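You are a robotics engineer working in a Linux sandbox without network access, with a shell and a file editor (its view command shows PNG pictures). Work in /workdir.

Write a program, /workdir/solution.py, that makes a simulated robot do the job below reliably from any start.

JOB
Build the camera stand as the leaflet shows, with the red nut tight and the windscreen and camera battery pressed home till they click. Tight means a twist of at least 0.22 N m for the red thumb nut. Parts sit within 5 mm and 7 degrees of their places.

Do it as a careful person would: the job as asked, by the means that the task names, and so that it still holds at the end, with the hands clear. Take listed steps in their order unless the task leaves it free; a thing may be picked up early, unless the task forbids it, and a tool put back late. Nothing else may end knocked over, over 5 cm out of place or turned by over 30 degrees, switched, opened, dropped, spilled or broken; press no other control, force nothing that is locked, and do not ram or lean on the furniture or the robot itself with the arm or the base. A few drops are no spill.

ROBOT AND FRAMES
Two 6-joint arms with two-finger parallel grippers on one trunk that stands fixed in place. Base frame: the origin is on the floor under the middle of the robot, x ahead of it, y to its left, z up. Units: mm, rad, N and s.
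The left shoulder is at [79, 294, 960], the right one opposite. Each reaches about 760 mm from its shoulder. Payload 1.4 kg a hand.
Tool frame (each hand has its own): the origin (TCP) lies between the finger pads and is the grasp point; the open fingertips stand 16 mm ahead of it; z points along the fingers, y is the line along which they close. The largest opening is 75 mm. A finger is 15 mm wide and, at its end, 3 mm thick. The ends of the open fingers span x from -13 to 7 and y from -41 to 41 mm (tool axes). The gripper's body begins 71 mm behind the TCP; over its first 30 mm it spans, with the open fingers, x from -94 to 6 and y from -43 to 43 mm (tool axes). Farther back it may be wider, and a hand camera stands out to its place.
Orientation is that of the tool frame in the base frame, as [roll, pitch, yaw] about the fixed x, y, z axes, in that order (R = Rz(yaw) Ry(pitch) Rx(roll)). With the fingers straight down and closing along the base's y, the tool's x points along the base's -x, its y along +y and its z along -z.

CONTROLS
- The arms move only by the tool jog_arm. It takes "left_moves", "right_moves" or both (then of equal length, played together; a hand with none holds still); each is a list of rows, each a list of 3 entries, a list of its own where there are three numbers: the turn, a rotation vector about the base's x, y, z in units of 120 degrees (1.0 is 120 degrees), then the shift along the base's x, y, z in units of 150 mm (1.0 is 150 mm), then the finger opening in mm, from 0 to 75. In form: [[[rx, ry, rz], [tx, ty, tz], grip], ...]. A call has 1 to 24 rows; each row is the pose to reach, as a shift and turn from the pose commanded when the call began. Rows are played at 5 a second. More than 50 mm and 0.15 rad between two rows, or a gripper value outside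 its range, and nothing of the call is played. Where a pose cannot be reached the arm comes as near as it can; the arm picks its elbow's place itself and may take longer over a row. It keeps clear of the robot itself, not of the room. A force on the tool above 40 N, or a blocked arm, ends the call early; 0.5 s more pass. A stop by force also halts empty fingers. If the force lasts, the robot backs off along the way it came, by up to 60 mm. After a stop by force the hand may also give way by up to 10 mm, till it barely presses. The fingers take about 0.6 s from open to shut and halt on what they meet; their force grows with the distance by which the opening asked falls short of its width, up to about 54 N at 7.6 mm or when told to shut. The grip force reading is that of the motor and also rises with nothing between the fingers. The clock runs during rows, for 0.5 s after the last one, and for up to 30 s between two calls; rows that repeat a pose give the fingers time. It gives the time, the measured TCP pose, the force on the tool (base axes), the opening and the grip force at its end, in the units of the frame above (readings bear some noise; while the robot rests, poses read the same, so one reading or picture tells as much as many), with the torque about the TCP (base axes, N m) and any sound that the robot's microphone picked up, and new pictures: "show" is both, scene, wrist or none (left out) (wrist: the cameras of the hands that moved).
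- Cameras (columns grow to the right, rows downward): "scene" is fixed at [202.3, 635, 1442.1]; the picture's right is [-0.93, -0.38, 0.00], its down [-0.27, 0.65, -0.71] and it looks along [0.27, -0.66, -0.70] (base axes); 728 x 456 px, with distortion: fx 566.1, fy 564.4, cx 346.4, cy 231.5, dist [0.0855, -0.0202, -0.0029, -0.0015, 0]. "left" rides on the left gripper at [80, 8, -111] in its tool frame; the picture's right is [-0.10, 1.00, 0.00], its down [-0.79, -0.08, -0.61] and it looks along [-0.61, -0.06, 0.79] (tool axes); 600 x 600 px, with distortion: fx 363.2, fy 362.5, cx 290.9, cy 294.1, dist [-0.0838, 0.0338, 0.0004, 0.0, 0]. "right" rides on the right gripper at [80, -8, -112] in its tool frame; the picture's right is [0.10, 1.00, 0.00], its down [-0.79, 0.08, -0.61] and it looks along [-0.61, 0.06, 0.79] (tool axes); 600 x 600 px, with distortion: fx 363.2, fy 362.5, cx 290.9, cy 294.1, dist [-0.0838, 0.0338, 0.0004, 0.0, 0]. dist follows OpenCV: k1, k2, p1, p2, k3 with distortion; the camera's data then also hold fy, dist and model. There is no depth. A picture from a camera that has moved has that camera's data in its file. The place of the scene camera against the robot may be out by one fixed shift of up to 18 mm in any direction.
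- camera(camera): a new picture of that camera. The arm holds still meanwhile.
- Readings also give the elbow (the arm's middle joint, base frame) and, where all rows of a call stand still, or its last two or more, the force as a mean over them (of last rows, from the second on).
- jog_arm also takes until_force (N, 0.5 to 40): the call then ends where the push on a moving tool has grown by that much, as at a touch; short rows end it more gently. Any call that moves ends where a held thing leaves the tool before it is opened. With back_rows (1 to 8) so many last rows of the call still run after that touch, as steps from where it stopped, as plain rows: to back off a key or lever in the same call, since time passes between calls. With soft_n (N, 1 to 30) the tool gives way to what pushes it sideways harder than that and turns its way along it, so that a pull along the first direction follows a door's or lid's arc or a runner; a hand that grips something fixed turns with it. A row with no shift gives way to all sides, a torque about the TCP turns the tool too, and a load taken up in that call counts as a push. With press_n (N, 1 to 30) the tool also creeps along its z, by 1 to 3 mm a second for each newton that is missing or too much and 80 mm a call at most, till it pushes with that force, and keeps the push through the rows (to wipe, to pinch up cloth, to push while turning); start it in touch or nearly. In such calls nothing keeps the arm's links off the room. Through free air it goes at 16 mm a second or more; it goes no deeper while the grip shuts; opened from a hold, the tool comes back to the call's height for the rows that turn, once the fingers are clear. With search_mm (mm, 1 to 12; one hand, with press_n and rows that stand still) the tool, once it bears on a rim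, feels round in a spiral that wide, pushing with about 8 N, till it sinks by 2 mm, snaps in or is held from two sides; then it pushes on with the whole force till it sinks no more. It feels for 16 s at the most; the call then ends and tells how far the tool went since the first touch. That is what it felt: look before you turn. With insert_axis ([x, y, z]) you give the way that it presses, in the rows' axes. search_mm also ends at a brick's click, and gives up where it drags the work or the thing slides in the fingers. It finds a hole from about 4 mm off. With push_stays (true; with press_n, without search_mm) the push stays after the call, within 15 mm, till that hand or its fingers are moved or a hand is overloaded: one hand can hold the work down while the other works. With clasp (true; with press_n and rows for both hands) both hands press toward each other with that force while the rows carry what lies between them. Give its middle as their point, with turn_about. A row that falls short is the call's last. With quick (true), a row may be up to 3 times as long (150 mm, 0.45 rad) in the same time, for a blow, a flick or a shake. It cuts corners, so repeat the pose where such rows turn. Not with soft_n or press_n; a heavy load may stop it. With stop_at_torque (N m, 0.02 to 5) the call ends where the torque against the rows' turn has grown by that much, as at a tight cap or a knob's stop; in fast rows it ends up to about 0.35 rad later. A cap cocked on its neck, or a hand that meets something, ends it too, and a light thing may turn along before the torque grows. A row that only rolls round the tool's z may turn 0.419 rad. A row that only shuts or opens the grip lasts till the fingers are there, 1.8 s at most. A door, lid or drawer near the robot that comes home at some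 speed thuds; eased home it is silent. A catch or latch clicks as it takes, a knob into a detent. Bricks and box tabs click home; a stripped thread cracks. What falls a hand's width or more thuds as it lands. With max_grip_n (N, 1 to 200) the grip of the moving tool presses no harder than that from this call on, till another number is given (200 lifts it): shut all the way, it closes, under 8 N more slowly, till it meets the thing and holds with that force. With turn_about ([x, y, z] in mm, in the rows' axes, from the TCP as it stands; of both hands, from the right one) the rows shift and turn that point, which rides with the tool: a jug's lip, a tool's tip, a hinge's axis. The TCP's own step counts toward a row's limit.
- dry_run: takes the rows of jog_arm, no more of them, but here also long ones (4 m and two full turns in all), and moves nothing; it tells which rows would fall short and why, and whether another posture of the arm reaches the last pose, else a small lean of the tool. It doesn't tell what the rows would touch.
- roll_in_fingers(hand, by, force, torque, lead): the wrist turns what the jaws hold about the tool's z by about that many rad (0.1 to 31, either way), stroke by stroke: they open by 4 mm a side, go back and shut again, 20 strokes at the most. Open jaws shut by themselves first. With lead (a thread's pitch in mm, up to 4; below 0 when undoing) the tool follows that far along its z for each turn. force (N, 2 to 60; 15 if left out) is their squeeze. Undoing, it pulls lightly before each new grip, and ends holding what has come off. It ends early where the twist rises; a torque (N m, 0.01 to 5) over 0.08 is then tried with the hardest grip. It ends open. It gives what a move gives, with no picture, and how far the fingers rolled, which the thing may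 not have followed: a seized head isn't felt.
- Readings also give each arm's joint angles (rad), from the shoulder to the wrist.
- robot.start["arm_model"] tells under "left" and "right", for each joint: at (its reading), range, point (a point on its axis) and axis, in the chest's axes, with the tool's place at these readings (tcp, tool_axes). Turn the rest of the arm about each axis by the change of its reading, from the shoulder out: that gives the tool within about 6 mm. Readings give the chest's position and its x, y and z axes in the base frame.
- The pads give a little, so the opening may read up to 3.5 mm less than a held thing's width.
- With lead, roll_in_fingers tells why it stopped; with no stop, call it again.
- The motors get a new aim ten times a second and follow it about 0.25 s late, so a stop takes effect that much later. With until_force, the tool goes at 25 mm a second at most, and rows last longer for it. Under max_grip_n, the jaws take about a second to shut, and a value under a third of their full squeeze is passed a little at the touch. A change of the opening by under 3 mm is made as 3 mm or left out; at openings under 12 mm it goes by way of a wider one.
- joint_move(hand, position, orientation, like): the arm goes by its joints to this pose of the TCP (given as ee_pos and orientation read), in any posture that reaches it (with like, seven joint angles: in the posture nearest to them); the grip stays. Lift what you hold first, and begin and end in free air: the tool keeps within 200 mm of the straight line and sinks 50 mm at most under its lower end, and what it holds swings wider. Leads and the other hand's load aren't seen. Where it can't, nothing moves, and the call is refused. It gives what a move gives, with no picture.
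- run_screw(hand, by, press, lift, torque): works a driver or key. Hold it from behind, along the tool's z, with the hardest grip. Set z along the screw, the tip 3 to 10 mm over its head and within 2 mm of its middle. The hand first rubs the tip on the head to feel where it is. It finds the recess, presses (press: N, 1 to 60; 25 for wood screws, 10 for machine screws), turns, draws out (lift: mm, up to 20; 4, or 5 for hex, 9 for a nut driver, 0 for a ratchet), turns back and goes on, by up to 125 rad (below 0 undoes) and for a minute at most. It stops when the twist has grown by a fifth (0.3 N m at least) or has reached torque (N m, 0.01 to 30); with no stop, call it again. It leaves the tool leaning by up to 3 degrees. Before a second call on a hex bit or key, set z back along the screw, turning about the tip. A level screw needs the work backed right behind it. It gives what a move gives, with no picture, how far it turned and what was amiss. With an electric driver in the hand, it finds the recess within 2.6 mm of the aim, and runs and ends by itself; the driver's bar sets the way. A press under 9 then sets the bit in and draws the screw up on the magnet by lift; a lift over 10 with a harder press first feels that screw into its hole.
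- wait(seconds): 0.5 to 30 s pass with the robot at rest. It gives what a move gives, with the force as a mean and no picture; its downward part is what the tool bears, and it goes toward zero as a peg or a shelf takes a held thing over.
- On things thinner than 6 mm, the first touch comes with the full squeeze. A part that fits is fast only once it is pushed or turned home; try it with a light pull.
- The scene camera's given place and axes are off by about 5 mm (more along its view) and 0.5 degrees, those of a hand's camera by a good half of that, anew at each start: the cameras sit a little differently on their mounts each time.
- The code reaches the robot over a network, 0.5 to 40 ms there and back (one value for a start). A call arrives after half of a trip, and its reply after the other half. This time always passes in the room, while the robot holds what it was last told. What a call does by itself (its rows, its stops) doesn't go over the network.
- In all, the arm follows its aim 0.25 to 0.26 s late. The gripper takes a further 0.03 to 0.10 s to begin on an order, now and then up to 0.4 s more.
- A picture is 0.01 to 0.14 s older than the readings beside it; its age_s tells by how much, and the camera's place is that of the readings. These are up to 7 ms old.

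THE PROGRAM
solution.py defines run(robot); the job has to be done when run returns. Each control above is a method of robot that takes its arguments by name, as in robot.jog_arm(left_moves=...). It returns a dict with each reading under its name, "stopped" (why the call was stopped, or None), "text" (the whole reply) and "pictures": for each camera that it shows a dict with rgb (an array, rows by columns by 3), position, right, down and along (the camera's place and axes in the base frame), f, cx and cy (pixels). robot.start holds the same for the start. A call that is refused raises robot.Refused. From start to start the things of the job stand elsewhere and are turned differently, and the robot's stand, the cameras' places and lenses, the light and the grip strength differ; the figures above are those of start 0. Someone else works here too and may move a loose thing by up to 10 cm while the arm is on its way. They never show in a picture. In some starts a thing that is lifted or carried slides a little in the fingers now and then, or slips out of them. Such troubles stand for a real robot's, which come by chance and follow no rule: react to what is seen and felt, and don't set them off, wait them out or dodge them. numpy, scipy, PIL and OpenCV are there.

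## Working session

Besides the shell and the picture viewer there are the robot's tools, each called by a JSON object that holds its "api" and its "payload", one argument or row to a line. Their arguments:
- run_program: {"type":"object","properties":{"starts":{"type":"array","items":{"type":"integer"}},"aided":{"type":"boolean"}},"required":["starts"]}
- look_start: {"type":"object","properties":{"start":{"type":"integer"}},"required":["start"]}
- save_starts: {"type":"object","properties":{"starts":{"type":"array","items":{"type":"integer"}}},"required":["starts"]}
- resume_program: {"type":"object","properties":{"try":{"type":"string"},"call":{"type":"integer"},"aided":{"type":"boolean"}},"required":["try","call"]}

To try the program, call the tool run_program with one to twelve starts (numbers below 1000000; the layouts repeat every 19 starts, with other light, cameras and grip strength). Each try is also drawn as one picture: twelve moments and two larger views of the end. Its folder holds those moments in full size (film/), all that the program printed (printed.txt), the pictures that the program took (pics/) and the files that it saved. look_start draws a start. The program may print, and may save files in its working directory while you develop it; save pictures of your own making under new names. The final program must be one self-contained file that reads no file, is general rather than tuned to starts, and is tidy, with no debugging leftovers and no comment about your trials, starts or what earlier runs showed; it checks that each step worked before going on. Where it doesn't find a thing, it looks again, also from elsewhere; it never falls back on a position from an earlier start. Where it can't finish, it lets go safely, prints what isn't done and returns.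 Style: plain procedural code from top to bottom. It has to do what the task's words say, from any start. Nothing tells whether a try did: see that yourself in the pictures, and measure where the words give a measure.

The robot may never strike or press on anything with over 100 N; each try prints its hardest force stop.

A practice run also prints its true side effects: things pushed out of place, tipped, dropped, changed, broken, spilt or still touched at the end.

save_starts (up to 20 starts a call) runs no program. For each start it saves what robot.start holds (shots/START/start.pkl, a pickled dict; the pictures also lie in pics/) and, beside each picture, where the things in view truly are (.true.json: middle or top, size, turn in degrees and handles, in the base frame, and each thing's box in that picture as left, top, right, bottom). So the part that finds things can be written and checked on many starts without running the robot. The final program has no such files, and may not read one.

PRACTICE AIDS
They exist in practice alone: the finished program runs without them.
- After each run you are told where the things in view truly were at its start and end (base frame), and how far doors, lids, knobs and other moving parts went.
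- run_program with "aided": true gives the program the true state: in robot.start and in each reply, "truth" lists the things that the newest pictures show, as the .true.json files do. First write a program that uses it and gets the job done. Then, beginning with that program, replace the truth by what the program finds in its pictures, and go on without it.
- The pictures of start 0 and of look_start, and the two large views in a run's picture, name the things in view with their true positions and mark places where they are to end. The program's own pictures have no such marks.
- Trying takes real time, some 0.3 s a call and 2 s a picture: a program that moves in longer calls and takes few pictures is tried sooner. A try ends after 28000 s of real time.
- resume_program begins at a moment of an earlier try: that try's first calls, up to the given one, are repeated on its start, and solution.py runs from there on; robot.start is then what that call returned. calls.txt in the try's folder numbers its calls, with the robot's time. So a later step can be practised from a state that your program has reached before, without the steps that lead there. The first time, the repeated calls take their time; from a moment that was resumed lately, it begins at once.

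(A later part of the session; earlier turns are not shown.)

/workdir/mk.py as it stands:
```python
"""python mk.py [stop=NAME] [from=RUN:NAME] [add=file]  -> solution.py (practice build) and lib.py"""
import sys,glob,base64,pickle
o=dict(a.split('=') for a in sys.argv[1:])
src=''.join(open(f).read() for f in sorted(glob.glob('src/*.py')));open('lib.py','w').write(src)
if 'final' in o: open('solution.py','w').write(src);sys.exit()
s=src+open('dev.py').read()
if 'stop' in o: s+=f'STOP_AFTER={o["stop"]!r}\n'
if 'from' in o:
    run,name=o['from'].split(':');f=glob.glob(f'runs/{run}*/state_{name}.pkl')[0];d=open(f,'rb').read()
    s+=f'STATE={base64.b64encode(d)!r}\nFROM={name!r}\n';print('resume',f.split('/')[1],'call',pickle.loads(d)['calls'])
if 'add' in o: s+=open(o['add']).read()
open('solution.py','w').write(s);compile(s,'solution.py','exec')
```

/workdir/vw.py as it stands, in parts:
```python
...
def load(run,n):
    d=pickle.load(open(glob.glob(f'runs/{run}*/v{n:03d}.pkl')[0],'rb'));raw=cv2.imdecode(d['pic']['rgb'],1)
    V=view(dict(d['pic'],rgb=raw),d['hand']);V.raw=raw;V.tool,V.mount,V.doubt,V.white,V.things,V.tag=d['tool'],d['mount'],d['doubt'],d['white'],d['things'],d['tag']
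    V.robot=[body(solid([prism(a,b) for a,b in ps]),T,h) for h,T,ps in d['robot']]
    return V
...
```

View /workdir/runs/057_start234/film.png

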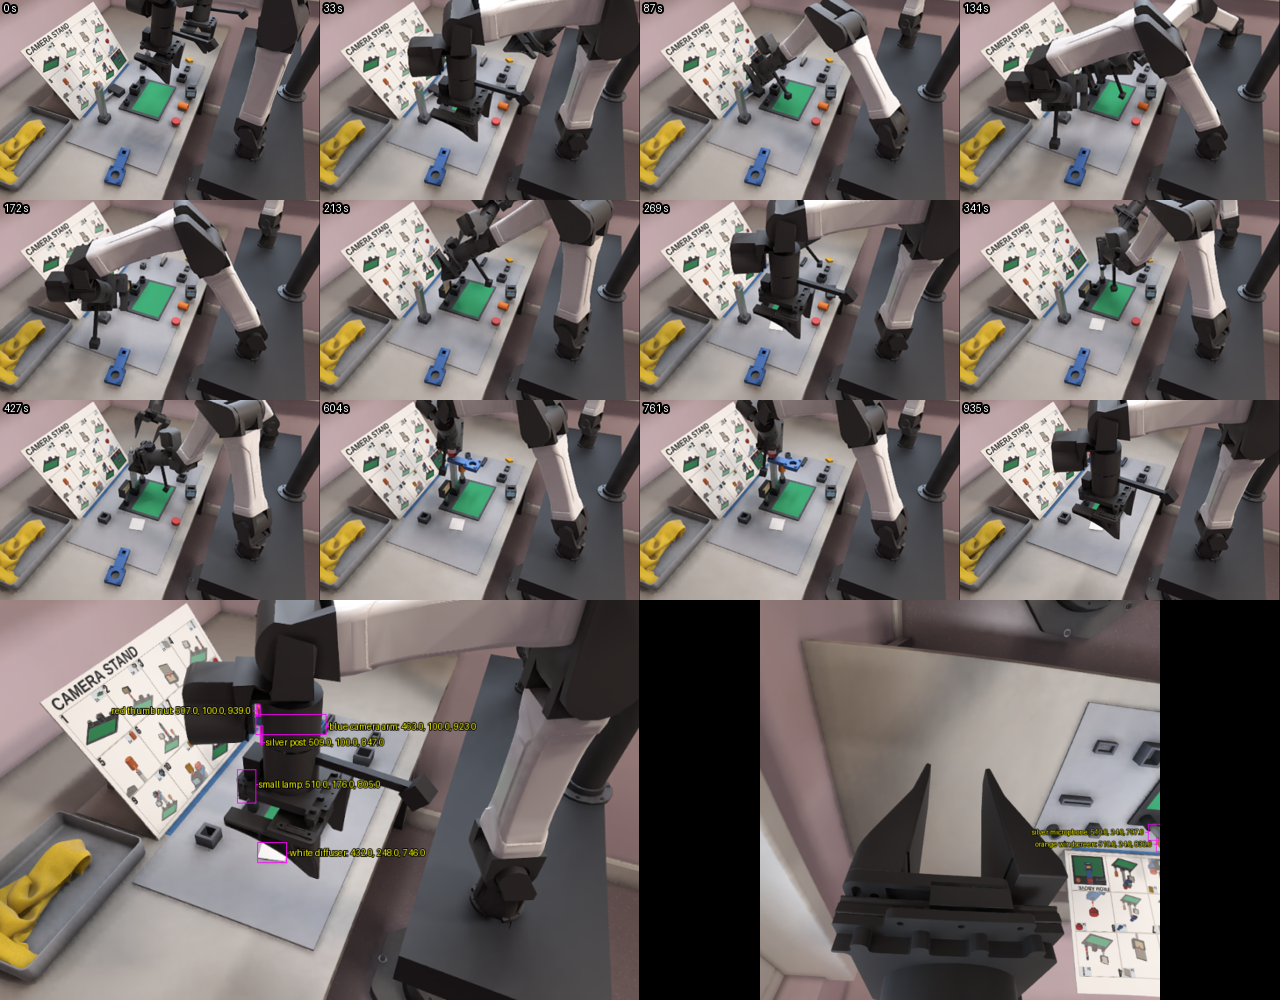

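```bash
cd /workdir && cat > m1.py <<'EOF'
import sys,cv2,numpy as np,glob
d=sys.argv[1];fs=sys.argv[3:];n=int(sys.argv[2])
ims=[]
for f in fs:
    p=glob.glob(f'runs/{d}/pics/{f}*.png')[0]
    im=cv2.imread(p)[::-1,::-1].copy();im=cv2.resize(im,(400,400),interpolation=cv2.INTER_AREA)
    cv2.putText(im,p.split('/')[-1][:-4],(5,20),0,0.6,(0,255,255),2);ims.append(im)
while len(ims)%n: ims.append(0*ims[0])
cv2.imwrite('m.png',np.vstack([np.hstack(ims[i:i+n]) for i in range(0,len(ims),n)]))
EOF
python m1.py 057_start234 4 089 096 100 101 116 117 122 123 126 127 136 137 2>&1 | tail -1; ls runs/057_start234/pics/*.png | sed 's/.*\///' | sed -n 24,52p | tr '\n' ' '; cat dev.py
```

```text
082_right.png 083_left.png 089_left.png 096_left.png 100_left.png 101_right.png 105_left.png 106_right.png 110_left.png 111_right.png 116_left.png 117_right.png 122_left.png 123_right.png 126_left.png 127_right.png 136_left.png 137_right.png 140_left.png 141_right.png 145_right.png 151_right.png 155_right.png 156_left.png 160_right.png 161_left.png 166_right.png 167_left.png 170_right.png 

# ======== practice only ========
import pickle, time, traceback, os, base64, sys
np.set_printoptions(precision=1, suppress=True, linewidth=220)
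LOGF = open("log.txt", "w", buffering=1)
DEV = SimpleNamespace(calls=0, time=0, job=None, n=0, depth=0, views=[], last=None)
def say(*a): print(f"[{DEV.calls} {DEV.time:.0f}s]" + " " * DEV.depth, *a, file=LOGF)
def short(s): return "(%.1f %.1f %.1f|%.1f %.1f %.1f)" % (*s[:3], *np.degrees(s[3:6]))
class Spy:
    def __init__(s, robot): s.r = robot; s.start = robot.start; s.Refused = robot.Refused
    def __getattr__(s, k):
        f = getattr(s.r, k)
        def g(**kw):
            r = f(**kw); DEV.calls += 1; DEV.time = r.get("time", DEV.time); DEV.last = r
            if k != "camera":
                extra = [l for l in r["text"].split("\n") if not l.startswith(("left_", "right_", "chest", "time", "left joints", "right joints"))]
                opts = {a: b for a, b in kw.items() if not a.endswith("_moves")}
                h = "left" if "left_moves" in kw or kw.get("hand") == "left" else "right"
                if extra or r["stopped"]:
                    say("   >", k, h, opts, "F", r.get(h + "_wrist_force"), "T", r.get(h + "_wrist_torque"), "w", r.get(h + "_width"), r.get(h + "_gripper_force"), "|", extra)
            return r
        return g
def traced(name, tell):
    f = globals()[name]
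    def g(*a, **k):
        say(name, tell(*a, **k)); DEV.depth += 0
        try: return f(*a, **k)
        finally: DEV.depth -= 1
    globals()[name] = g
def tilt_of(T): return "p%s tilt%.0f az%.0f" % (T[:3, 3], np.degrees(np.arccos(-T[2, 2])), np.degrees(np.arctan2(T[1, 2], T[0, 2])))
traced("take", lambda job, hand, name, grasp, width, slant=np.eye(4), excess=3: f"{name} {hand.name} w{width}{' PINCH' * (excess > 3)} slant{np.degrees(rotvec(slant)).round()}{slant[2, 3]:.0f} {tilt_of(place_of(job, job.things[name]) @ grasp)} grasp {grasp[:3, 3]} {grasp[:3, 2]}")
traced("put_in", lambda job, name: f"{name} {tilt_of(seat_of(job, name) @ inv(job.things[name].pose))}")
traced("set_down", lambda job, hand, pose: f"{pose[:3, 3]}")
traced("hand_over", lambda job, giver, grasp, width, meeting: f"{tilt_of(meeting @ inv(job.things[giver.load].pose))}")
traced("let_go", lambda job, hand: f"F {hand.force} slack {short(apart(hand.read, hand.aim))}")
_play = play
PLAYS = open("plays.pkl", "wb")
def play(job, hand, poses, *a, **k):
    try: return _play(job, hand, poses, *a, **k)
    finally:
        pickle.dump(dict(call=DEV.calls, hand=hand.name, aim=hand.aim, last=poses[-1], read=hand.read, force=hand.force, torque=hand.torque, load=hand.load, width=hand.width,
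                         joints=DEV.last.get(hand.name + "_joint angles"), still=len(poses) > 1 and np.allclose(poses[-1], poses[-2])), PLAYS); PLAYS.flush()
_view = view
def view(picture, hand):
    V = _view(picture, hand); V.raw = picture["rgb"]; V.pic = {k: v for k, v in picture.items() if k != "rgb"}
    return V
def draw(V, items, centre, half, px=260):
    c = pixels(V, np.array(centre, float)); hw = half * 363 / np.linalg.norm(lens_pose(V)[:3, 3] - centre); sc = px / (2 * hw)
    up = pixels(V, np.array(centre, float) + Z) - c; a = np.degrees(np.arctan2(up[0], -up[1]))
    A = cv2.getRotationMatrix2D((float(c[0]), float(c[1])), a, sc); A[:, 2] += px / 2 - c
    im = cv2.warpAffine((255 * (V.raw[:, :, ::-1] / 255.) ** 0.7).astype(np.uint8), A, (px, px), flags=cv2.INTER_CUBIC)
    for S, T in items:
        i = edges_in_sight(V, S, T, [(o.shape, body_pose(V, o), 1) for o in V.robot])[::2]
        for u in pixels(V, carry(T, S.P[i])) @ A[:, :2].T + A[:, 2]: cv2.circle(im, (int(u[0] * 8), int(u[1] * 8)), 4, (255, 0, 255), -1, cv2.LINE_AA, 3)
    return im
def keep_view(V, job, tag):
    DEV.n += 1
    things = {n: (b.hand, b.pose, place_of(job, b)) for n, b in job.things.items() if n in PARTS}
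    pickle.dump(dict(pic=dict(V.pic, rgb=cv2.imencode(".png", V.raw)[1]), hand=V.hand, tool=V.tool, mount=V.mount, doubt=V.doubt, things=things, white=V.white, tag=tag,
                     robot=[(o.hand, o.pose, [(p["low"], p["high"]) for p in o.shape.pieces]) for o in V.robot]), open("v%03d.pkl" % DEV.n, "wb"))
_observe = observe
def observe(job, hands, spreads):
    before = [tool_pose(h) for h in hands]
    views, bodies = _observe(job, hands, spreads)
    ims = []
    for V in views:
        keep_view(V, job, list(spreads))
        poses = [(b.shape, next(W.tool for W in views if W.hand == b.hand) @ b.pose if b.hand else b.pose) for b in bodies.values()][::-1]
        S, T = poses[0]
        ims.append(draw(V, poses, carry(T, S.middle) if len(views) == 1 else (T[:3, 3] * 2 + carry(T, S.middle)) / 3, min(S.radius + 15, 60)))
    cv2.imwrite("o%03d.jpg" % DEV.n, np.hstack(ims))
    say(f"o{DEV.n:03d}", " ".join(f"{V.hand[0]} kit{V.share:.2f} {short(apart(T, V.tool))}" for V, T in zip(views, before)), " ".join(f"{n} {b.share:.2f}/{b.seen} {short(b.went)}" for n, b in bodies.items()))
    return views, bodies
_misfit = misfit
def misfit(job, hands, name, height):
    pose, step = _misfit(job, hands, name, height); say("misfit", height, short(step), "F", hands[0].force); return pose, step
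_home_in = home_in
def home_in(job, hand, pose, tip, **k):
    c = DEV.calls; _home_in(job, hand, pose, tip, **k); say("home_in", DEV.calls - c, short(apart(tool_pose(hand) @ frame(tip), pose @ frame(tip))))
_sink = sink
def sink(job, hand, home):
    c = DEV.calls; r = _sink(job, hand, home); say("sink", DEV.calls - c, "reached %.1f" % r, short(apart(home, tool_pose(hand))), "F", hand.force); return r
_leaning = leaning
def leaning(hand, pose, tip, force):
    if force: say("  lean", force, "tip", carry(tool_pose(hand), tip), "F", hand.force)
    return _leaning(hand, pose, tip, force)
_twist_on = twist_on
def twist_on(hand):
    t = _twist_on(hand); say("  twist %.2f w %.1f" % (t, hand.width)); return t
traced("press_home", lambda job, name, s: name)
traced("hunt", lambda job, name, views=(): name)
traced("put_aside", lambda job, hand: hand.load)
_adopt = adopt
def adopt(job, name, found):
    _adopt(job, name, found); b = found[0]; say("  adopt", name, carry(b.pose, b.shape.middle), "up", b.pose[2, :3], "%.2f %.2f %d" % (b.share, b.match, b.seen), [round(float(b.score)) for b in found[:3]])
_look_at = look_at
def look_at(job, points, *a):
    V = _look_at(job, points, *a); keep_view(V, job, "look_at"); say("  look_at v%03d" % DEV.n, V.hand, points.mean(0), "kit %.2f" % V.share); return V
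def attempt(job, step, *arguments):
    try:
        step(job, *arguments); return True
    except (Trouble, job.robot.Refused, ValueError, LookupError, cv2.error) as trouble:
        say("TROUBLE", *[f"{f.name}:{f.lineno}" for f in traceback.extract_tb(sys.exc_info()[2]) if f.name != "g"][1:], repr(trouble)); print(f"[{DEV.calls}] {trouble}"[:110]); return False
_hollow_match = hollow_match; DEV.hollow = []
def hollow_match(V, S, pose, others):
    h = _hollow_match(V, S, pose, others); DEV.hollow.append(round(float(h), 1)); return h
_make_sure = make_sure
def make_sure(job, name):
    b = job.things[name]; r = [round(float(s)) for s, _ in b.rivals]; T = b.pose; c = DEV.calls; _make_sure(job, name); say("make_sure", name, r, DEV.hollow, "calls", DEV.calls - c, "changed", differ(b.shape, T, b.pose, 6, 25))
traced("shake", lambda job, hand, tip, radius: f"{radius} slack {short(apart(hand.read, hand.aim))} F {hand.force}")
def snapshot(job, tag):
    state = dict(hands=job.hands, things={n: {k: v for k, v in vars(b).items() if k != "shape"} for n, b in job.things.items() if n in PARTS}, calls=DEV.calls, n=DEV.n,
                 more={k: v for k, v in vars(job).items() if k not in ("robot", "hands", "things", "views")})
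    pickle.dump(state, open(f"state_{tag}.pkl", "wb")); say("STATE", tag, DEV.calls)
_mount = mount
def mount(job, name, tries):
    snapshot(job, name + (str(tries) if tries else "")); _mount(job, name, tries + RESUMED.pop(name, 0))
    say("DONE", name, "offset %.1f mm %.1f deg" % offset(PARTS[name], job.things[name].pose, seat_of(job, name)))
    if name == STOP_AFTER: raise SystemExit
RESUMED = {}
_search = search
def search(job, name, views, *a):
    if not DEV.views: DEV.views = list(views)
    return _search(job, name, views, *a)
_survey = survey
def survey(job):
    DEV.job = job
    if STATE is None:
        DEV.views = []; _survey(job); views = DEV.views
        for V in views: keep_view(V, job, "survey")
        say("survey", " ".join("%.2f" % V.share for V in views), "missing", [n for n in PARTS if n not in job.things])
        return views
    st = pickle.loads(base64.b64decode(STATE))
    job.hands = st["hands"]; job.things = {n: SimpleNamespace(shape=PARTS[n], **d) for n, d in st["things"].items()}; vars(job).update(st["more"]); DEV.calls = st["calls"]; DEV.n = st["n"]
    if FROM[-1].isdigit(): RESUMED[FROM[:-1]] = int(FROM[-1])
_run = run
def run(robot):
    t = time.time()
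    try: _run(Spy(robot)); snapshot(DEV.job, 'end')
    except SystemExit: snapshot(DEV.job, 'end')
    except Exception:
        say(*[f"{f.name}:{f.lineno}" for f in traceback.extract_tb(sys.exc_info()[2])], repr(sys.exc_info()[1])); print(repr(sys.exc_info()[1]))
        if DEV.job: snapshot(DEV.job, "end")
    say("END real %.0f s" % (time.time() - t))
STATE, FROM, STOP_AFTER = None, None, None
```

```bash
cd /workdir && cat > m1.py <<'EOF'
import sys,cv2,numpy as np,glob
d=sys.argv[1];fs=sys.argv[3:];n=int(sys.argv[2])
ims=[]
for f in fs:
    p=glob.glob(f'runs/{d}/pics/{f}*.png')[0]
    im=cv2.imread(p)[::-1,::-1].copy();im=im[150:600,75:525];im=cv2.resize(im,(360,360),interpolation=cv2.INTER_AREA);im=(255*(im/255.)**0.75).astype(np.uint8)
    cv2.putText(im,p.split('/')[-1][:-4],(5,20),0,0.6,(0,255,255),2);ims.append(im)
while len(ims)%n: ims.append(0*ims[0])
cv2.imwrite('m.png',np.vstack([np.hstack(ims[i:i+n]) for i in range(0,len(ims),n)]))
EOF
python m1.py 057_start234 4 096 100 101 126 127 136 137 140 141 155 156 145; cat runs/057_start234/pics/136_left.json | head -50 | tr -d '\n ' | cut -c1-700
```

```text
{"position":[365.3,163.4,881.3],"right":[-0.1062,0.9898,0.0952],"down":[0.036,-0.0918,0.9951],"along":[0.9937,0.1091,-0.0259],"f":363.2,"cx":290.9,"cy":294.1,"fy":362.5,"dist":[-0.0838,0.0338,0.0004,0.0,0],"model":"radial","age_s":0.097}
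```

View /workdir/m.png

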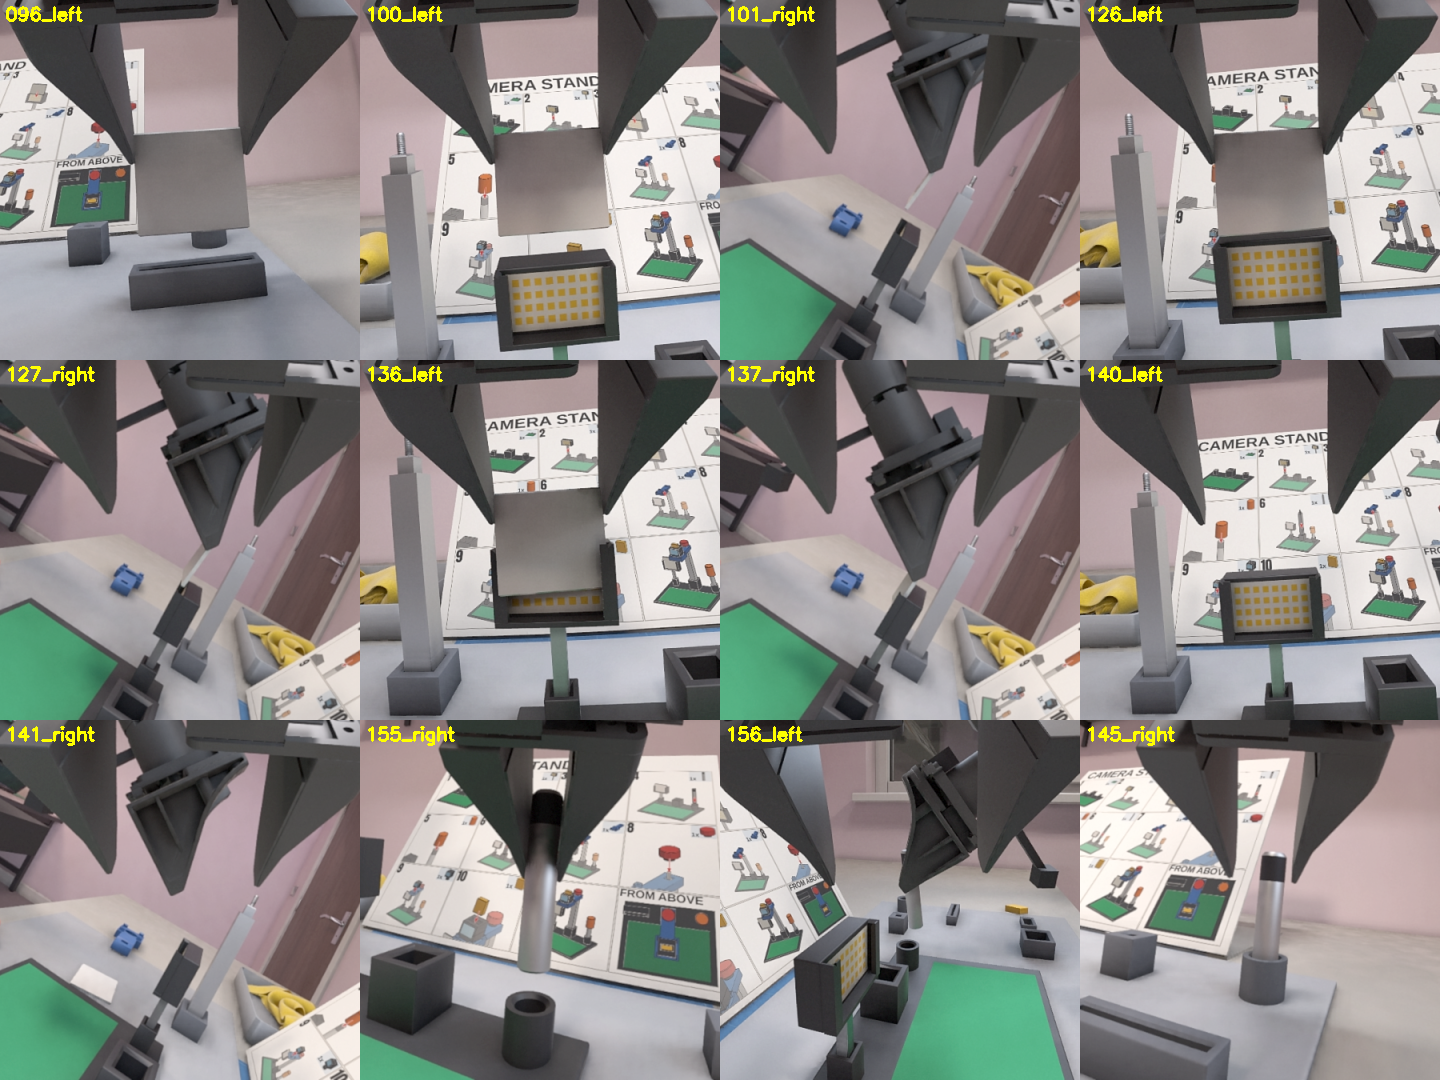

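```bash
cd /workdir && python - <<'EOF'
import cv2,numpy as np,json
ims=[]
for f in '101 106 111 117 123 127 137 141'.split():
    im=cv2.imread(f'runs/057_start234/pics/{f}_right.png');j=json.load(open(f'runs/057_start234/pics/{f}_right.json'))
    a=np.degrees(np.arctan2(j['right'][2],-j['down'][2]))
    A=cv2.getRotationMatrix2D((291,182),a,3.2);A[:,2]+=np.array([150,230])-(291,182)
    im=cv2.warpAffine((255*(im/255.)**0.7).astype(np.uint8),A,(300,460),flags=cv2.INTER_CUBIC);cv2.putText(im,f,(5,20),0,0.6,(0,255,255),2);ims.append(im)
cv2.imwrite('m.png',np.vstack([np.hstack(ims[:4]),np.hstack(ims[4:])]))
EOF
for d in runs/05[3-6]_*/; do awk -v d=$(basename $d) '/put_in diffuser/{p=1;n=0;s=$0} p&&/misfit 42/{n++;m=$0} p&&/misfit 0/{z=$0} p&&/ o[0-9]+ /{o=$0} /DONE diffuser/{if(p){sub(/.*misfit 42/,"",m);sub(/F .*/,"",m);sub(/.*misfit 0/,"",z);sub(/F .*/,"",z);sub(/.*diffuser/,"",o);sub(/.*tilt/,"",s);print substr(d,10),s,n,m,z,o};p=0}' $d/log.txt; done
```

```text
178 53 az-1 2  (-0.1 -0.2 -0.3|0.1 -0.2 -0.0)   (-3.5 0.6 -9.4|0.8 5.2 0.5)   0.99/151 (0.1 -0.0 -0.0|0.1 -0.1 0.5)
179 53 az-0 2  (0.1 0.2 -0.3|-0.1 -0.3 0.2)   (-2.6 0.7 -12.3|0.9 2.7 -0.1)   0.98/151 (0.0 -0.0 0.0|-0.0 -0.0 0.0)
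180 48 az-0 2  (-0.7 0.4 -0.5|0.3 1.0 0.8)   (-1.6 0.7 -12.0|0.3 1.7 1.1)   0.88/153 (0.6 -0.1 0.0|-0.0 -0.9 -0.1)
181 53 az-1 3  (0.4 -0.3 -1.9|-0.2 -0.5 0.3)   (-5.7 0.9 -11.2|1.8 5.1 -3.5)   0.92/155 (-0.7 -0.0 -0.1|0.0 0.9 -0.1)
182 58 az90 2  (-0.6 0.3 -1.2|0.8 0.6 -0.2)   (-1.4 -0.5 -10.4|1.8 1.3 -0.7)   0.88/188 (-0.4 0.3 -0.4|0.8 1.8 2.1)
183 42 az91 7  (0.1 0.3 -1.1|0.1 -0.2 0.3)   (-0.9 0.2 -9.3|0.3 0.1 -1.7)   0.94/159 (-0.5 -0.1 0.0|-0.2 0.7 -0.0)
184 44 az-2 2  (-0.5 0.6 -1.9|0.1 0.8 0.2)   (-2.2 -0.8 -13.2|-0.1 1.5 0.2)   0.89/151 (-0.9 -0.1 -0.1|-0.1 1.5 -0.1)
185 52 az-1 2  (0.1 -0.8 0.9|-0.2 -0.3 -0.2)   (0.7 -0.7 -11.6|-1.1 -3.0 1.8)   0.96/116 (0.8 -0.3 -1.2|-0.4 -1.2 -0.0)
186 61 az90 2  (-0.4 -0.2 -1.1|-1.4 0.6 -0.5)   (-2.3 0.5 -9.9|-0.6 3.2 -1.0)   0.91/175 (-2.3 0.0 -0.2|0.1 3.6 0.3)
187 43 az-1 2  (-0.1 0.1 0.6|0.0 -0.0 -0.4)   (-2.1 0.1 -13.1|-0.1 0.6 0.1)   0.77/151 (-0.7 0.0 -0.1|-0.1 1.1 -0.0)
188 41 az-0 3  (-0.2 0.3 0.3|0.4 0.1 0.3)   (-1.6 0.2 -8.9|0.3 -0.0 -0.2)   0.83/155 (-1.5 0.1 -0.2|0.0 2.2 -0.1)
189 55 az0 3  (0.4 0.7 0.5|0.7 0.4 0.1)   (-0.0 -0.5 -12.0|-0.1 -0.3 0.5)   0.99/188 (-0.0 0.0 -0.0|0.0 0.0 0.0)
190 55 az-0 3  (0.4 1.0 -0.5|0.1 -1.5 -0.4)   (-0.3 0.1 -10.8|-0.1 -4.2 -1.8)   0.97/159 (0.5 0.1 -0.0|0.0 -0.7 -0.0)
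191 54 az0 3  (-0.2 0.1 -0.0|0.1 -0.1 0.3)   (-5.0 -0.2 -11.7|-0.0 5.6 -0.4)   0.97/151 (0.4 -0.0 -0.0|-0.0 -0.5 -0.0)
192 51 az-1 2  (-0.8 0.4 -1.0|0.0 -0.6 0.9)   (-5.0 0.0 -10.0|-0.5 5.8 2.4)   0.97/152 (-1.1 -0.1 0.0|-0.1 1.7 0.0)
193 44 az-89 2  (-0.1 0.8 -0.8|-0.1 0.3 -0.2)   (-1.7 -0.2 -12.8|-0.6 1.8 0.4)   0.98/196 (0.0 -0.2 -0.1|-0.2 0.1 -0.4)
194 61 az90 6  (-0.2 0.6 2.6|-0.2 0.1 0.1)   (-0.8 1.1 -13.1|1.6 0.6 -2.0)   0.89/157 (-1.1 0.1 -0.2|-0.1 2.1 0.1)
195 46 az2 3  (0.3 0.3 2.2|-0.1 0.1 0.2)   (-1.2 -0.4 -12.1|-0.2 1.1 -0.1)   0.79/151 (-1.3 -0.1 -0.1|-0.1 2.0 -0.1)
196 53 az-0 3  (-0.9 -0.2 0.1|0.1 -0.2 1.4)   (-5.2 -0.1 -12.1|-0.4 7.9 2.3)   0.99/151 (0.3 -0.0 -0.1|0.1 0.0 0.2)
197 55 az-1 2  (-0.3 -0.3 0.7|-0.2 0.2 1.4)   (-3.6 -0.2 -11.3|-0.2 4.6 0.3)   0.99/151 (0.1 -0.1 -0.0|-0.1 -0.1 -0.0)
198 54 az1 2  (-0.2 0.2 0.7|0.3 0.1 0.8)   (-3.2 0.6 -13.0|0.2 5.1 0.2)   0.99/151 (0.0 0.0 0.0|0.0 0.0 0.0)
199 44 az-0 2  (0.1 -0.0 -0.8|-0.4 -0.1 -0.0)   (-1.3 0.2 -11.3|-0.4 0.3 -0.4)   0.87/196 (-0.9 0.1 0.0|0.1 1.3 0.1)
200 55 az-2 2  (-0.5 0.5 -0.8|-0.2 -0.1 -0.7)   (-5.5 0.7 -12.8|-0.2 8.4 -2.1)   0.98/151 (-0.3 -0.0 -0.0|0.0 0.4 0.2)
201 57 az90 2  (0.1 0.5 0.6|0.5 0.1 -0.4)   (-2.4 -0.2 -12.2|0.1 2.5 -0.2)   0.94/159 (-2.0 0.0 -0.1|0.1 3.1 0.1)
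202 44 az91 5  (0.2 0.5 0.9|0.1 -0.1 0.3)   (-0.8 -0.0 -16.3|0.8 -1.0 -0.4)   0.77/246 (-0.5 0.7 0.1|1.1 0.7 0.3)
203 43 az-1 2  (-0.0 -0.3 -2.2|-0.1 0.4 -0.2)   (-2.6 0.2 -13.7|-0.5 0.9 -0.4)   0.82/188 (-0.7 0.1 0.1|0.3 0.4 0.6)
204 71 az0 3  (-0.1 0.4 1.0|0.6 1.0 1.0)   (-0.5 0.7 -11.1|1.0 -0.0 -0.6)   1.00/114 (0.0 -0.0 -0.1|-0.0 -0.1 0.0)
205 60 az90 6  (-0.1 -0.7 -1.4|-0.2 0.0 -0.8)   (-1.1 0.1 -11.9|-0.5 1.0 -2.3)   0.98/149 (-0.8 0.2 -0.1|0.2 1.2 0.1)
206 41 az2 3  (-0.6 0.5 -0.3|-0.1 -0.3 -0.6)   (-2.2 0.4 -13.4|0.1 0.0 -0.7)   0.99/153 (0.2 0.0 -0.1|0.0 -0.4 -0.0)
207 43 az-1 2  (-0.2 0.4 -1.4|-0.1 0.3 -0.5)   (-1.2 0.4 -11.3|-0.4 -0.1 -1.4)   0.80/223 (0.4 0.2 -0.1|0.4 -0.7 0.7)
208 52 az-1 3  (-0.3 -0.9 -1.0|-0.1 0.1 -0.1)   (-1.5 -0.9 -11.9|0.1 0.3 -0.6)   0.94/155 (-0.4 0.0 -0.1|0.0 0.5 -0.1)
209 55 az-1 3  (-0.4 0.3 -0.2|0.3 0.3 -0.6)   (-1.9 -0.4 -12.8|0.1 1.5 -1.9)   0.96/114 (1.1 -0.0 -0.2|-0.1 -0.3 -1.6)
210 53 az-0 2  (-0.1 0.7 -0.2|0.3 -1.2 0.5)   (-3.6 0.1 -10.4|0.1 3.9 0.2)   0.97/151 (-1.0 -0.0 -0.0|-0.0 1.5 -0.1)
211 53 az-0 2  (-0.1 0.5 -0.6|0.1 0.1 0.2)   (-5.0 0.8 -11.0|-0.1 8.2 0.4)   0.99/151 (0.0 -0.0 0.0|-0.0 0.0 -0.0)
212 44 az-90 2  (0.8 0.1 1.0|0.3 -0.6 0.3)   (-1.9 -0.5 -11.0|-0.4 0.4 0.1)   0.90/174 (-0.0 -0.4 -0.0|-0.2 0.1 0.0)
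213 59 az90 2  (-0.8 -0.4 -1.9|-1.3 0.2 0.3)   (-2.1 -1.1 -9.3|-0.1 3.0 -0.5)   0.96/158 (-0.7 0.1 -0.1|0.1 1.1 0.1)
214 45 az1 3  (0.3 0.1 1.6|-0.1 -0.4 -0.3)   (-1.7 -0.6 -14.1|-0.3 0.9 -0.6)   0.81/259 (0.3 -0.0 0.1|-0.1 -0.7 -0.0)
215 53 az1 3  (-0.2 -0.8 -0.3|-0.5 -1.2 0.3)   (-1.1 -0.8 -9.7|-0.9 -2.3 0.8)   0.98/151 (0.1 -0.2 0.0|-0.1 -0.2 0.1)
216 52 az0 3  (0.1 0.3 0.2|0.2 -0.8 0.3)   (-1.9 1.0 -10.7|0.5 2.9 1.0)   0.93/151 (-0.3 0.1 0.0|0.1 0.5 0.1)
217 57 az-0 2  (-0.6 0.0 -0.4|0.2 0.6 -0.3)   (-4.9 0.8 -11.6|0.8 6.3 1.4)   0.99/151 (-0.4 0.1 0.0|0.0 0.5 0.0)
218 48 az-0 3  (-0.2 0.4 -0.4|0.1 -0.1 0.2)   (-1.6 0.0 -11.8|0.2 -0.1 -0.1)   0.82/201 (-0.9 0.0 0.0|0.1 1.4 0.2)
219 55 az-0 3  (-1.1 0.4 -0.6|-0.5 1.8 -1.1)   (-3.3 -1.0 -11.6|0.2 4.5 -2.3)   0.95/151 (-0.1 0.0 -0.1|0.0 0.2 -0.0)
220 60 az90 2  (-0.4 0.5 -1.7|-0.1 0.1 -0.1)   (-1.3 -0.0 -13.1|-0.1 -0.2 0.1)   0.91/198 (0.1 -0.0 -0.0|-0.2 -0.2 0.1)
221 45 az91 3  (-0.5 0.3 -1.1|0.4 0.1 0.3)   (-2.4 -0.1 -12.2|0.1 1.0 0.9)   0.94/186 (-0.5 -0.2 -0.1|-0.3 1.0 -0.1)
222 41 az-2 2  (-0.2 0.6 -0.6|0.1 -0.4 0.2)   (-1.5 0.8 -12.2|0.7 0.5 -0.1)   0.86/155 (-1.5 0.0 0.0|0.1 2.2 0.4)
223 73 az-1 3  (-0.4 0.1 0.5|0.1 0.1 1.1)   (-1.3 0.8 -12.9|0.4 0.3 -0.0)   0.99/151 (-0.2 -0.0 -0.0|0.0 0.5 0.2)
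224 58 az90 3  (0.1 0.4 -0.1|0.3 -0.3 -0.1)   (-2.4 0.3 -12.2|0.3 1.6 -0.7)   0.96/159 (-0.3 0.2 -0.0|0.4 0.7 -0.1)
225 46 az-1 2  (-0.8 0.4 -1.4|-0.1 0.2 0.2)   (-1.6 -0.6 -12.4|-0.3 1.3 -1.1)   0.84/153 (0.1 0.1 -0.0|0.1 -0.1 0.0)
```

View /workdir/m.png

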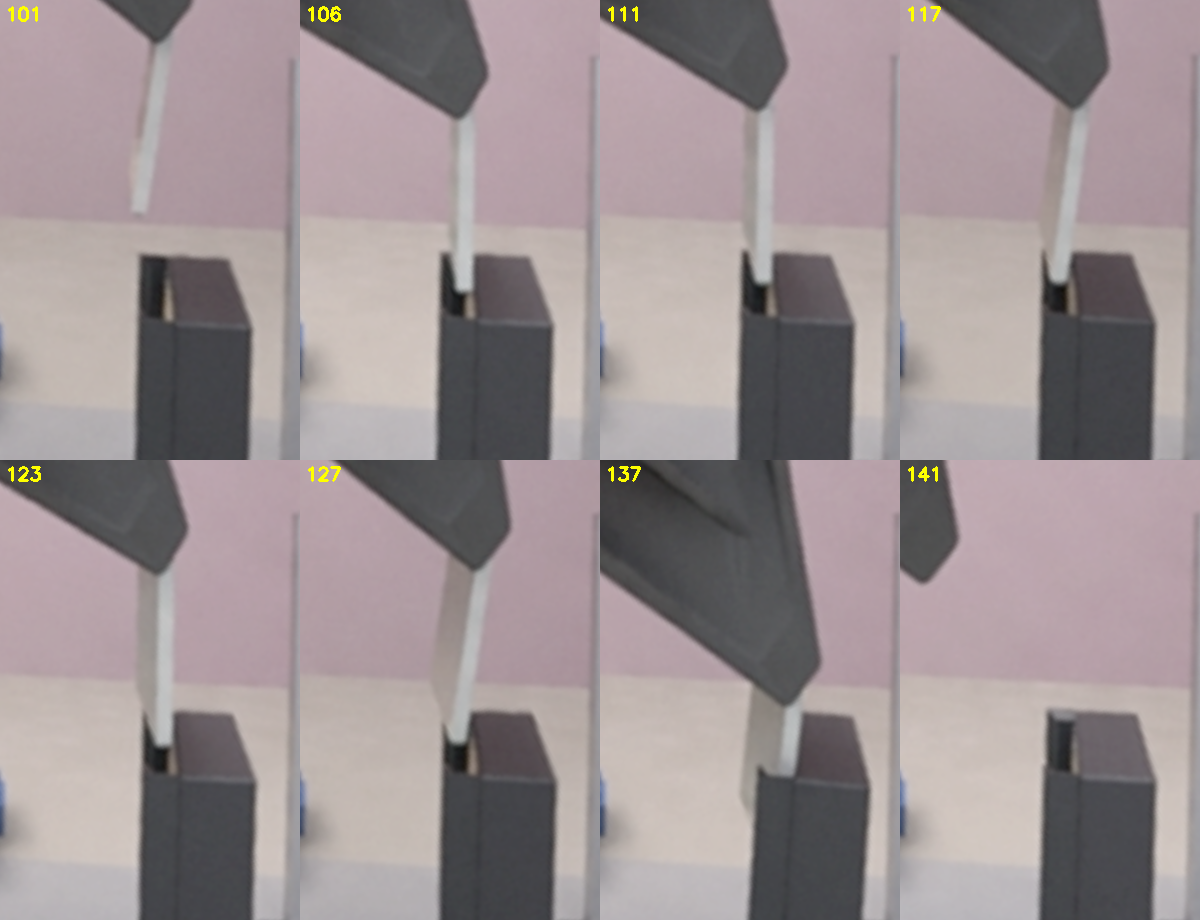

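```bash
cd /workdir && python mk.py stop=diffuser && cat vw.py st.py ed.py
```

```text
from lib import *
import pickle,glob,sys
np.set_printoptions(precision=2,suppress=True,linewidth=200)
def load(run,n):
    d=pickle.load(open(glob.glob(f'runs/{run}*/v{n:03d}.pkl')[0],'rb'));raw=cv2.imdecode(d['pic']['rgb'],1)
    V=view(dict(d['pic'],rgb=raw),d['hand']);V.raw=raw;V.tool,V.mount,V.doubt,V.white,V.things,V.tag=d['tool'],d['mount'],d['doubt'],d['white'],d['things'],d['tag']
    V.robot=[body(solid([prism(a,b) for a,b in ps]),T,h) for h,T,ps in d['robot']]
    return V
def crop(V,centre,half,px=340,items=(),gamma=.7):
    centre=np.array(centre,float);c=pixels(V,centre);hw=half*363/np.linalg.norm(lens_pose(V)[:3,3]-centre);sc=px/(2*hw)
    up=pixels(V,centre+Z)-c;A=cv2.getRotationMatrix2D((float(c[0]),float(c[1])),np.degrees(np.arctan2(up[0],-up[1])),sc);A[:,2]+=px/2-c
    im=cv2.warpAffine((255*(V.raw[:,:,::-1]/255.)**gamma).astype(np.uint8),A,(px,px),flags=cv2.INTER_CUBIC)
    for S,T in items:
        i=edges_in_sight(V,S,T,[(o.shape,body_pose(V,o),1) for o in V.robot])[::2]
        for u in pixels(V,carry(T,S.P[i]))@A[:,:2].T+A[:,2]: cv2.circle(im,(int(u[0]*8),int(u[1]*8)),4,(255,0,255),-1,cv2.LINE_AA,3)
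    return im
def sheet(ims,c=3):
    c=min(c,len(ims));ims=list(ims)
    while len(ims)%c: ims.append(0*ims[0])
    cv2.imwrite('tmp/m.png',np.vstack([np.hstack(ims[i:i+c]) for i in range(0,len(ims),c)]))
if __name__=='__main__':
    sheet([cv2.resize(load(sys.argv[1],int(n)).raw[::-1,::-1,::-1],(400,400),interpolation=cv2.INTER_AREA) for n in sys.argv[2:]])
from lib import *
import lib,pickle,glob,sys,time
np.set_printoptions(precision=2,suppress=True,linewidth=200)
def state(run,tag):
    st=pickle.load(open(glob.glob(f'runs/{run}*/state_{tag}.pkl')[0],'rb'))
    job=SimpleNamespace(robot=None,hands=st['hands'],things={n:SimpleNamespace(shape=PARTS[n],**d) for n,d in st['things'].items()});vars(job).update(st['more'])
    return job
def tilt_of(T): return "p%s tilt%.0f az%.0f" % (T[:3, 3].round(0), np.degrees(np.arccos(-T[2, 2])), np.degrees(np.arctan2(T[1, 2], T[0, 2])))
def why(job,hand,T,width,lift,by,skip):
    solids=obstacles(job,hand,skip,False)
    qs=[postures_for(hand,t[None]) for t in (T,backed(T,APPROACH),raised(T,lift))]
    return tilt_of(T),'q',qs[0][0],'margin',[round(leeway(q)[0],2) for q in qs],'free',[round(clearance(hand,q,solids,opened(width,by))[0],1) for q in qs]
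def sub(f,*pairs):
    f='/workdir/'+f;s=open(f).read()
    for a,b in zip(pairs[::2],pairs[1::2]):
        assert s.count(a)==1,(f,a,s.count(a));s=s.replace(a,b)
    open(f,'w').write(s)
def cut(f,a,b,new):
    f='/workdir/'+f;s=open(f).read();i=s.index(a);j=s.index(b,i) if b else len(s);open(f,'w').write(s[:i]+new+s[j:])
```

{"api": "run_program", "payload": {
  "starts": [234]
}}

```text
start 234: the program ran to its end; ended at 211 s after 90 calls; force stops 0; side effects: none; picture: runs/058_start234/film.png
truly, at the start (base frame, mm): silver post middle [553.0, 275.0, 839.0], turned -90.0 degrees; blue camera arm middle [408.0, 429.0, 754.0], turned -172.0 degrees; black camera middle [291.0, 38.0, 774.0], turned -161.0 degrees; small lamp middle [594.0, 152.0, 757.0], turned -13.0 degrees; white diffuser middle [478.0, -155.0, 770.0], turned -90.0 degrees; silver microphone middle [568.0, -170.0, 789.0], turned -90.0 degrees; red thumb nut middle [300.0, 191.0, 756.0], turned -31.0 degrees; yellow camera battery middle [369.0, -220.0, 749.0], turned 46.0 degrees; orange windscreen middle [299.0, 104.0, 759.0], turned 86.0 degrees; stand plate middle [448.0, 100.0, 767.0], turned -90.0 degrees; grey kit board middle [458.0, 100.0, 755.0], turned -90.0 degrees
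truly, at the end (base frame, mm): silver post middle [553.0, 275.0, 839.0], turned -90.0 degrees; blue camera arm middle [408.0, 429.0, 754.0], turned -172.0 degrees; black camera middle [291.0, 38.0, 774.0], turned -161.0 degrees; small lamp middle [509.0, 176.0, 805.0], turned -89.0 degrees; white diffuser middle [503.0, 177.0, 845.0], turned -89.0 degrees; silver microphone middle [568.0, -170.0, 789.0], turned -90.0 degrees; red thumb nut middle [300.0, 191.0, 756.0], turned -31.0 degrees; orange windscreen middle [299.0, 104.0, 759.0], turned 86.0 degrees; stand plate middle [448.0, 100.0, 767.0], turned -90.0 degrees; grey kit board middle [458.0, 100.0, 755.0], turned -90.0 degrees; stand leaflet middle [738.0, 100.0, 873.0], turned -90.0 degrees; grey tray middle [738.0, 475.0, 760.0], turned -90.0 degrees
```

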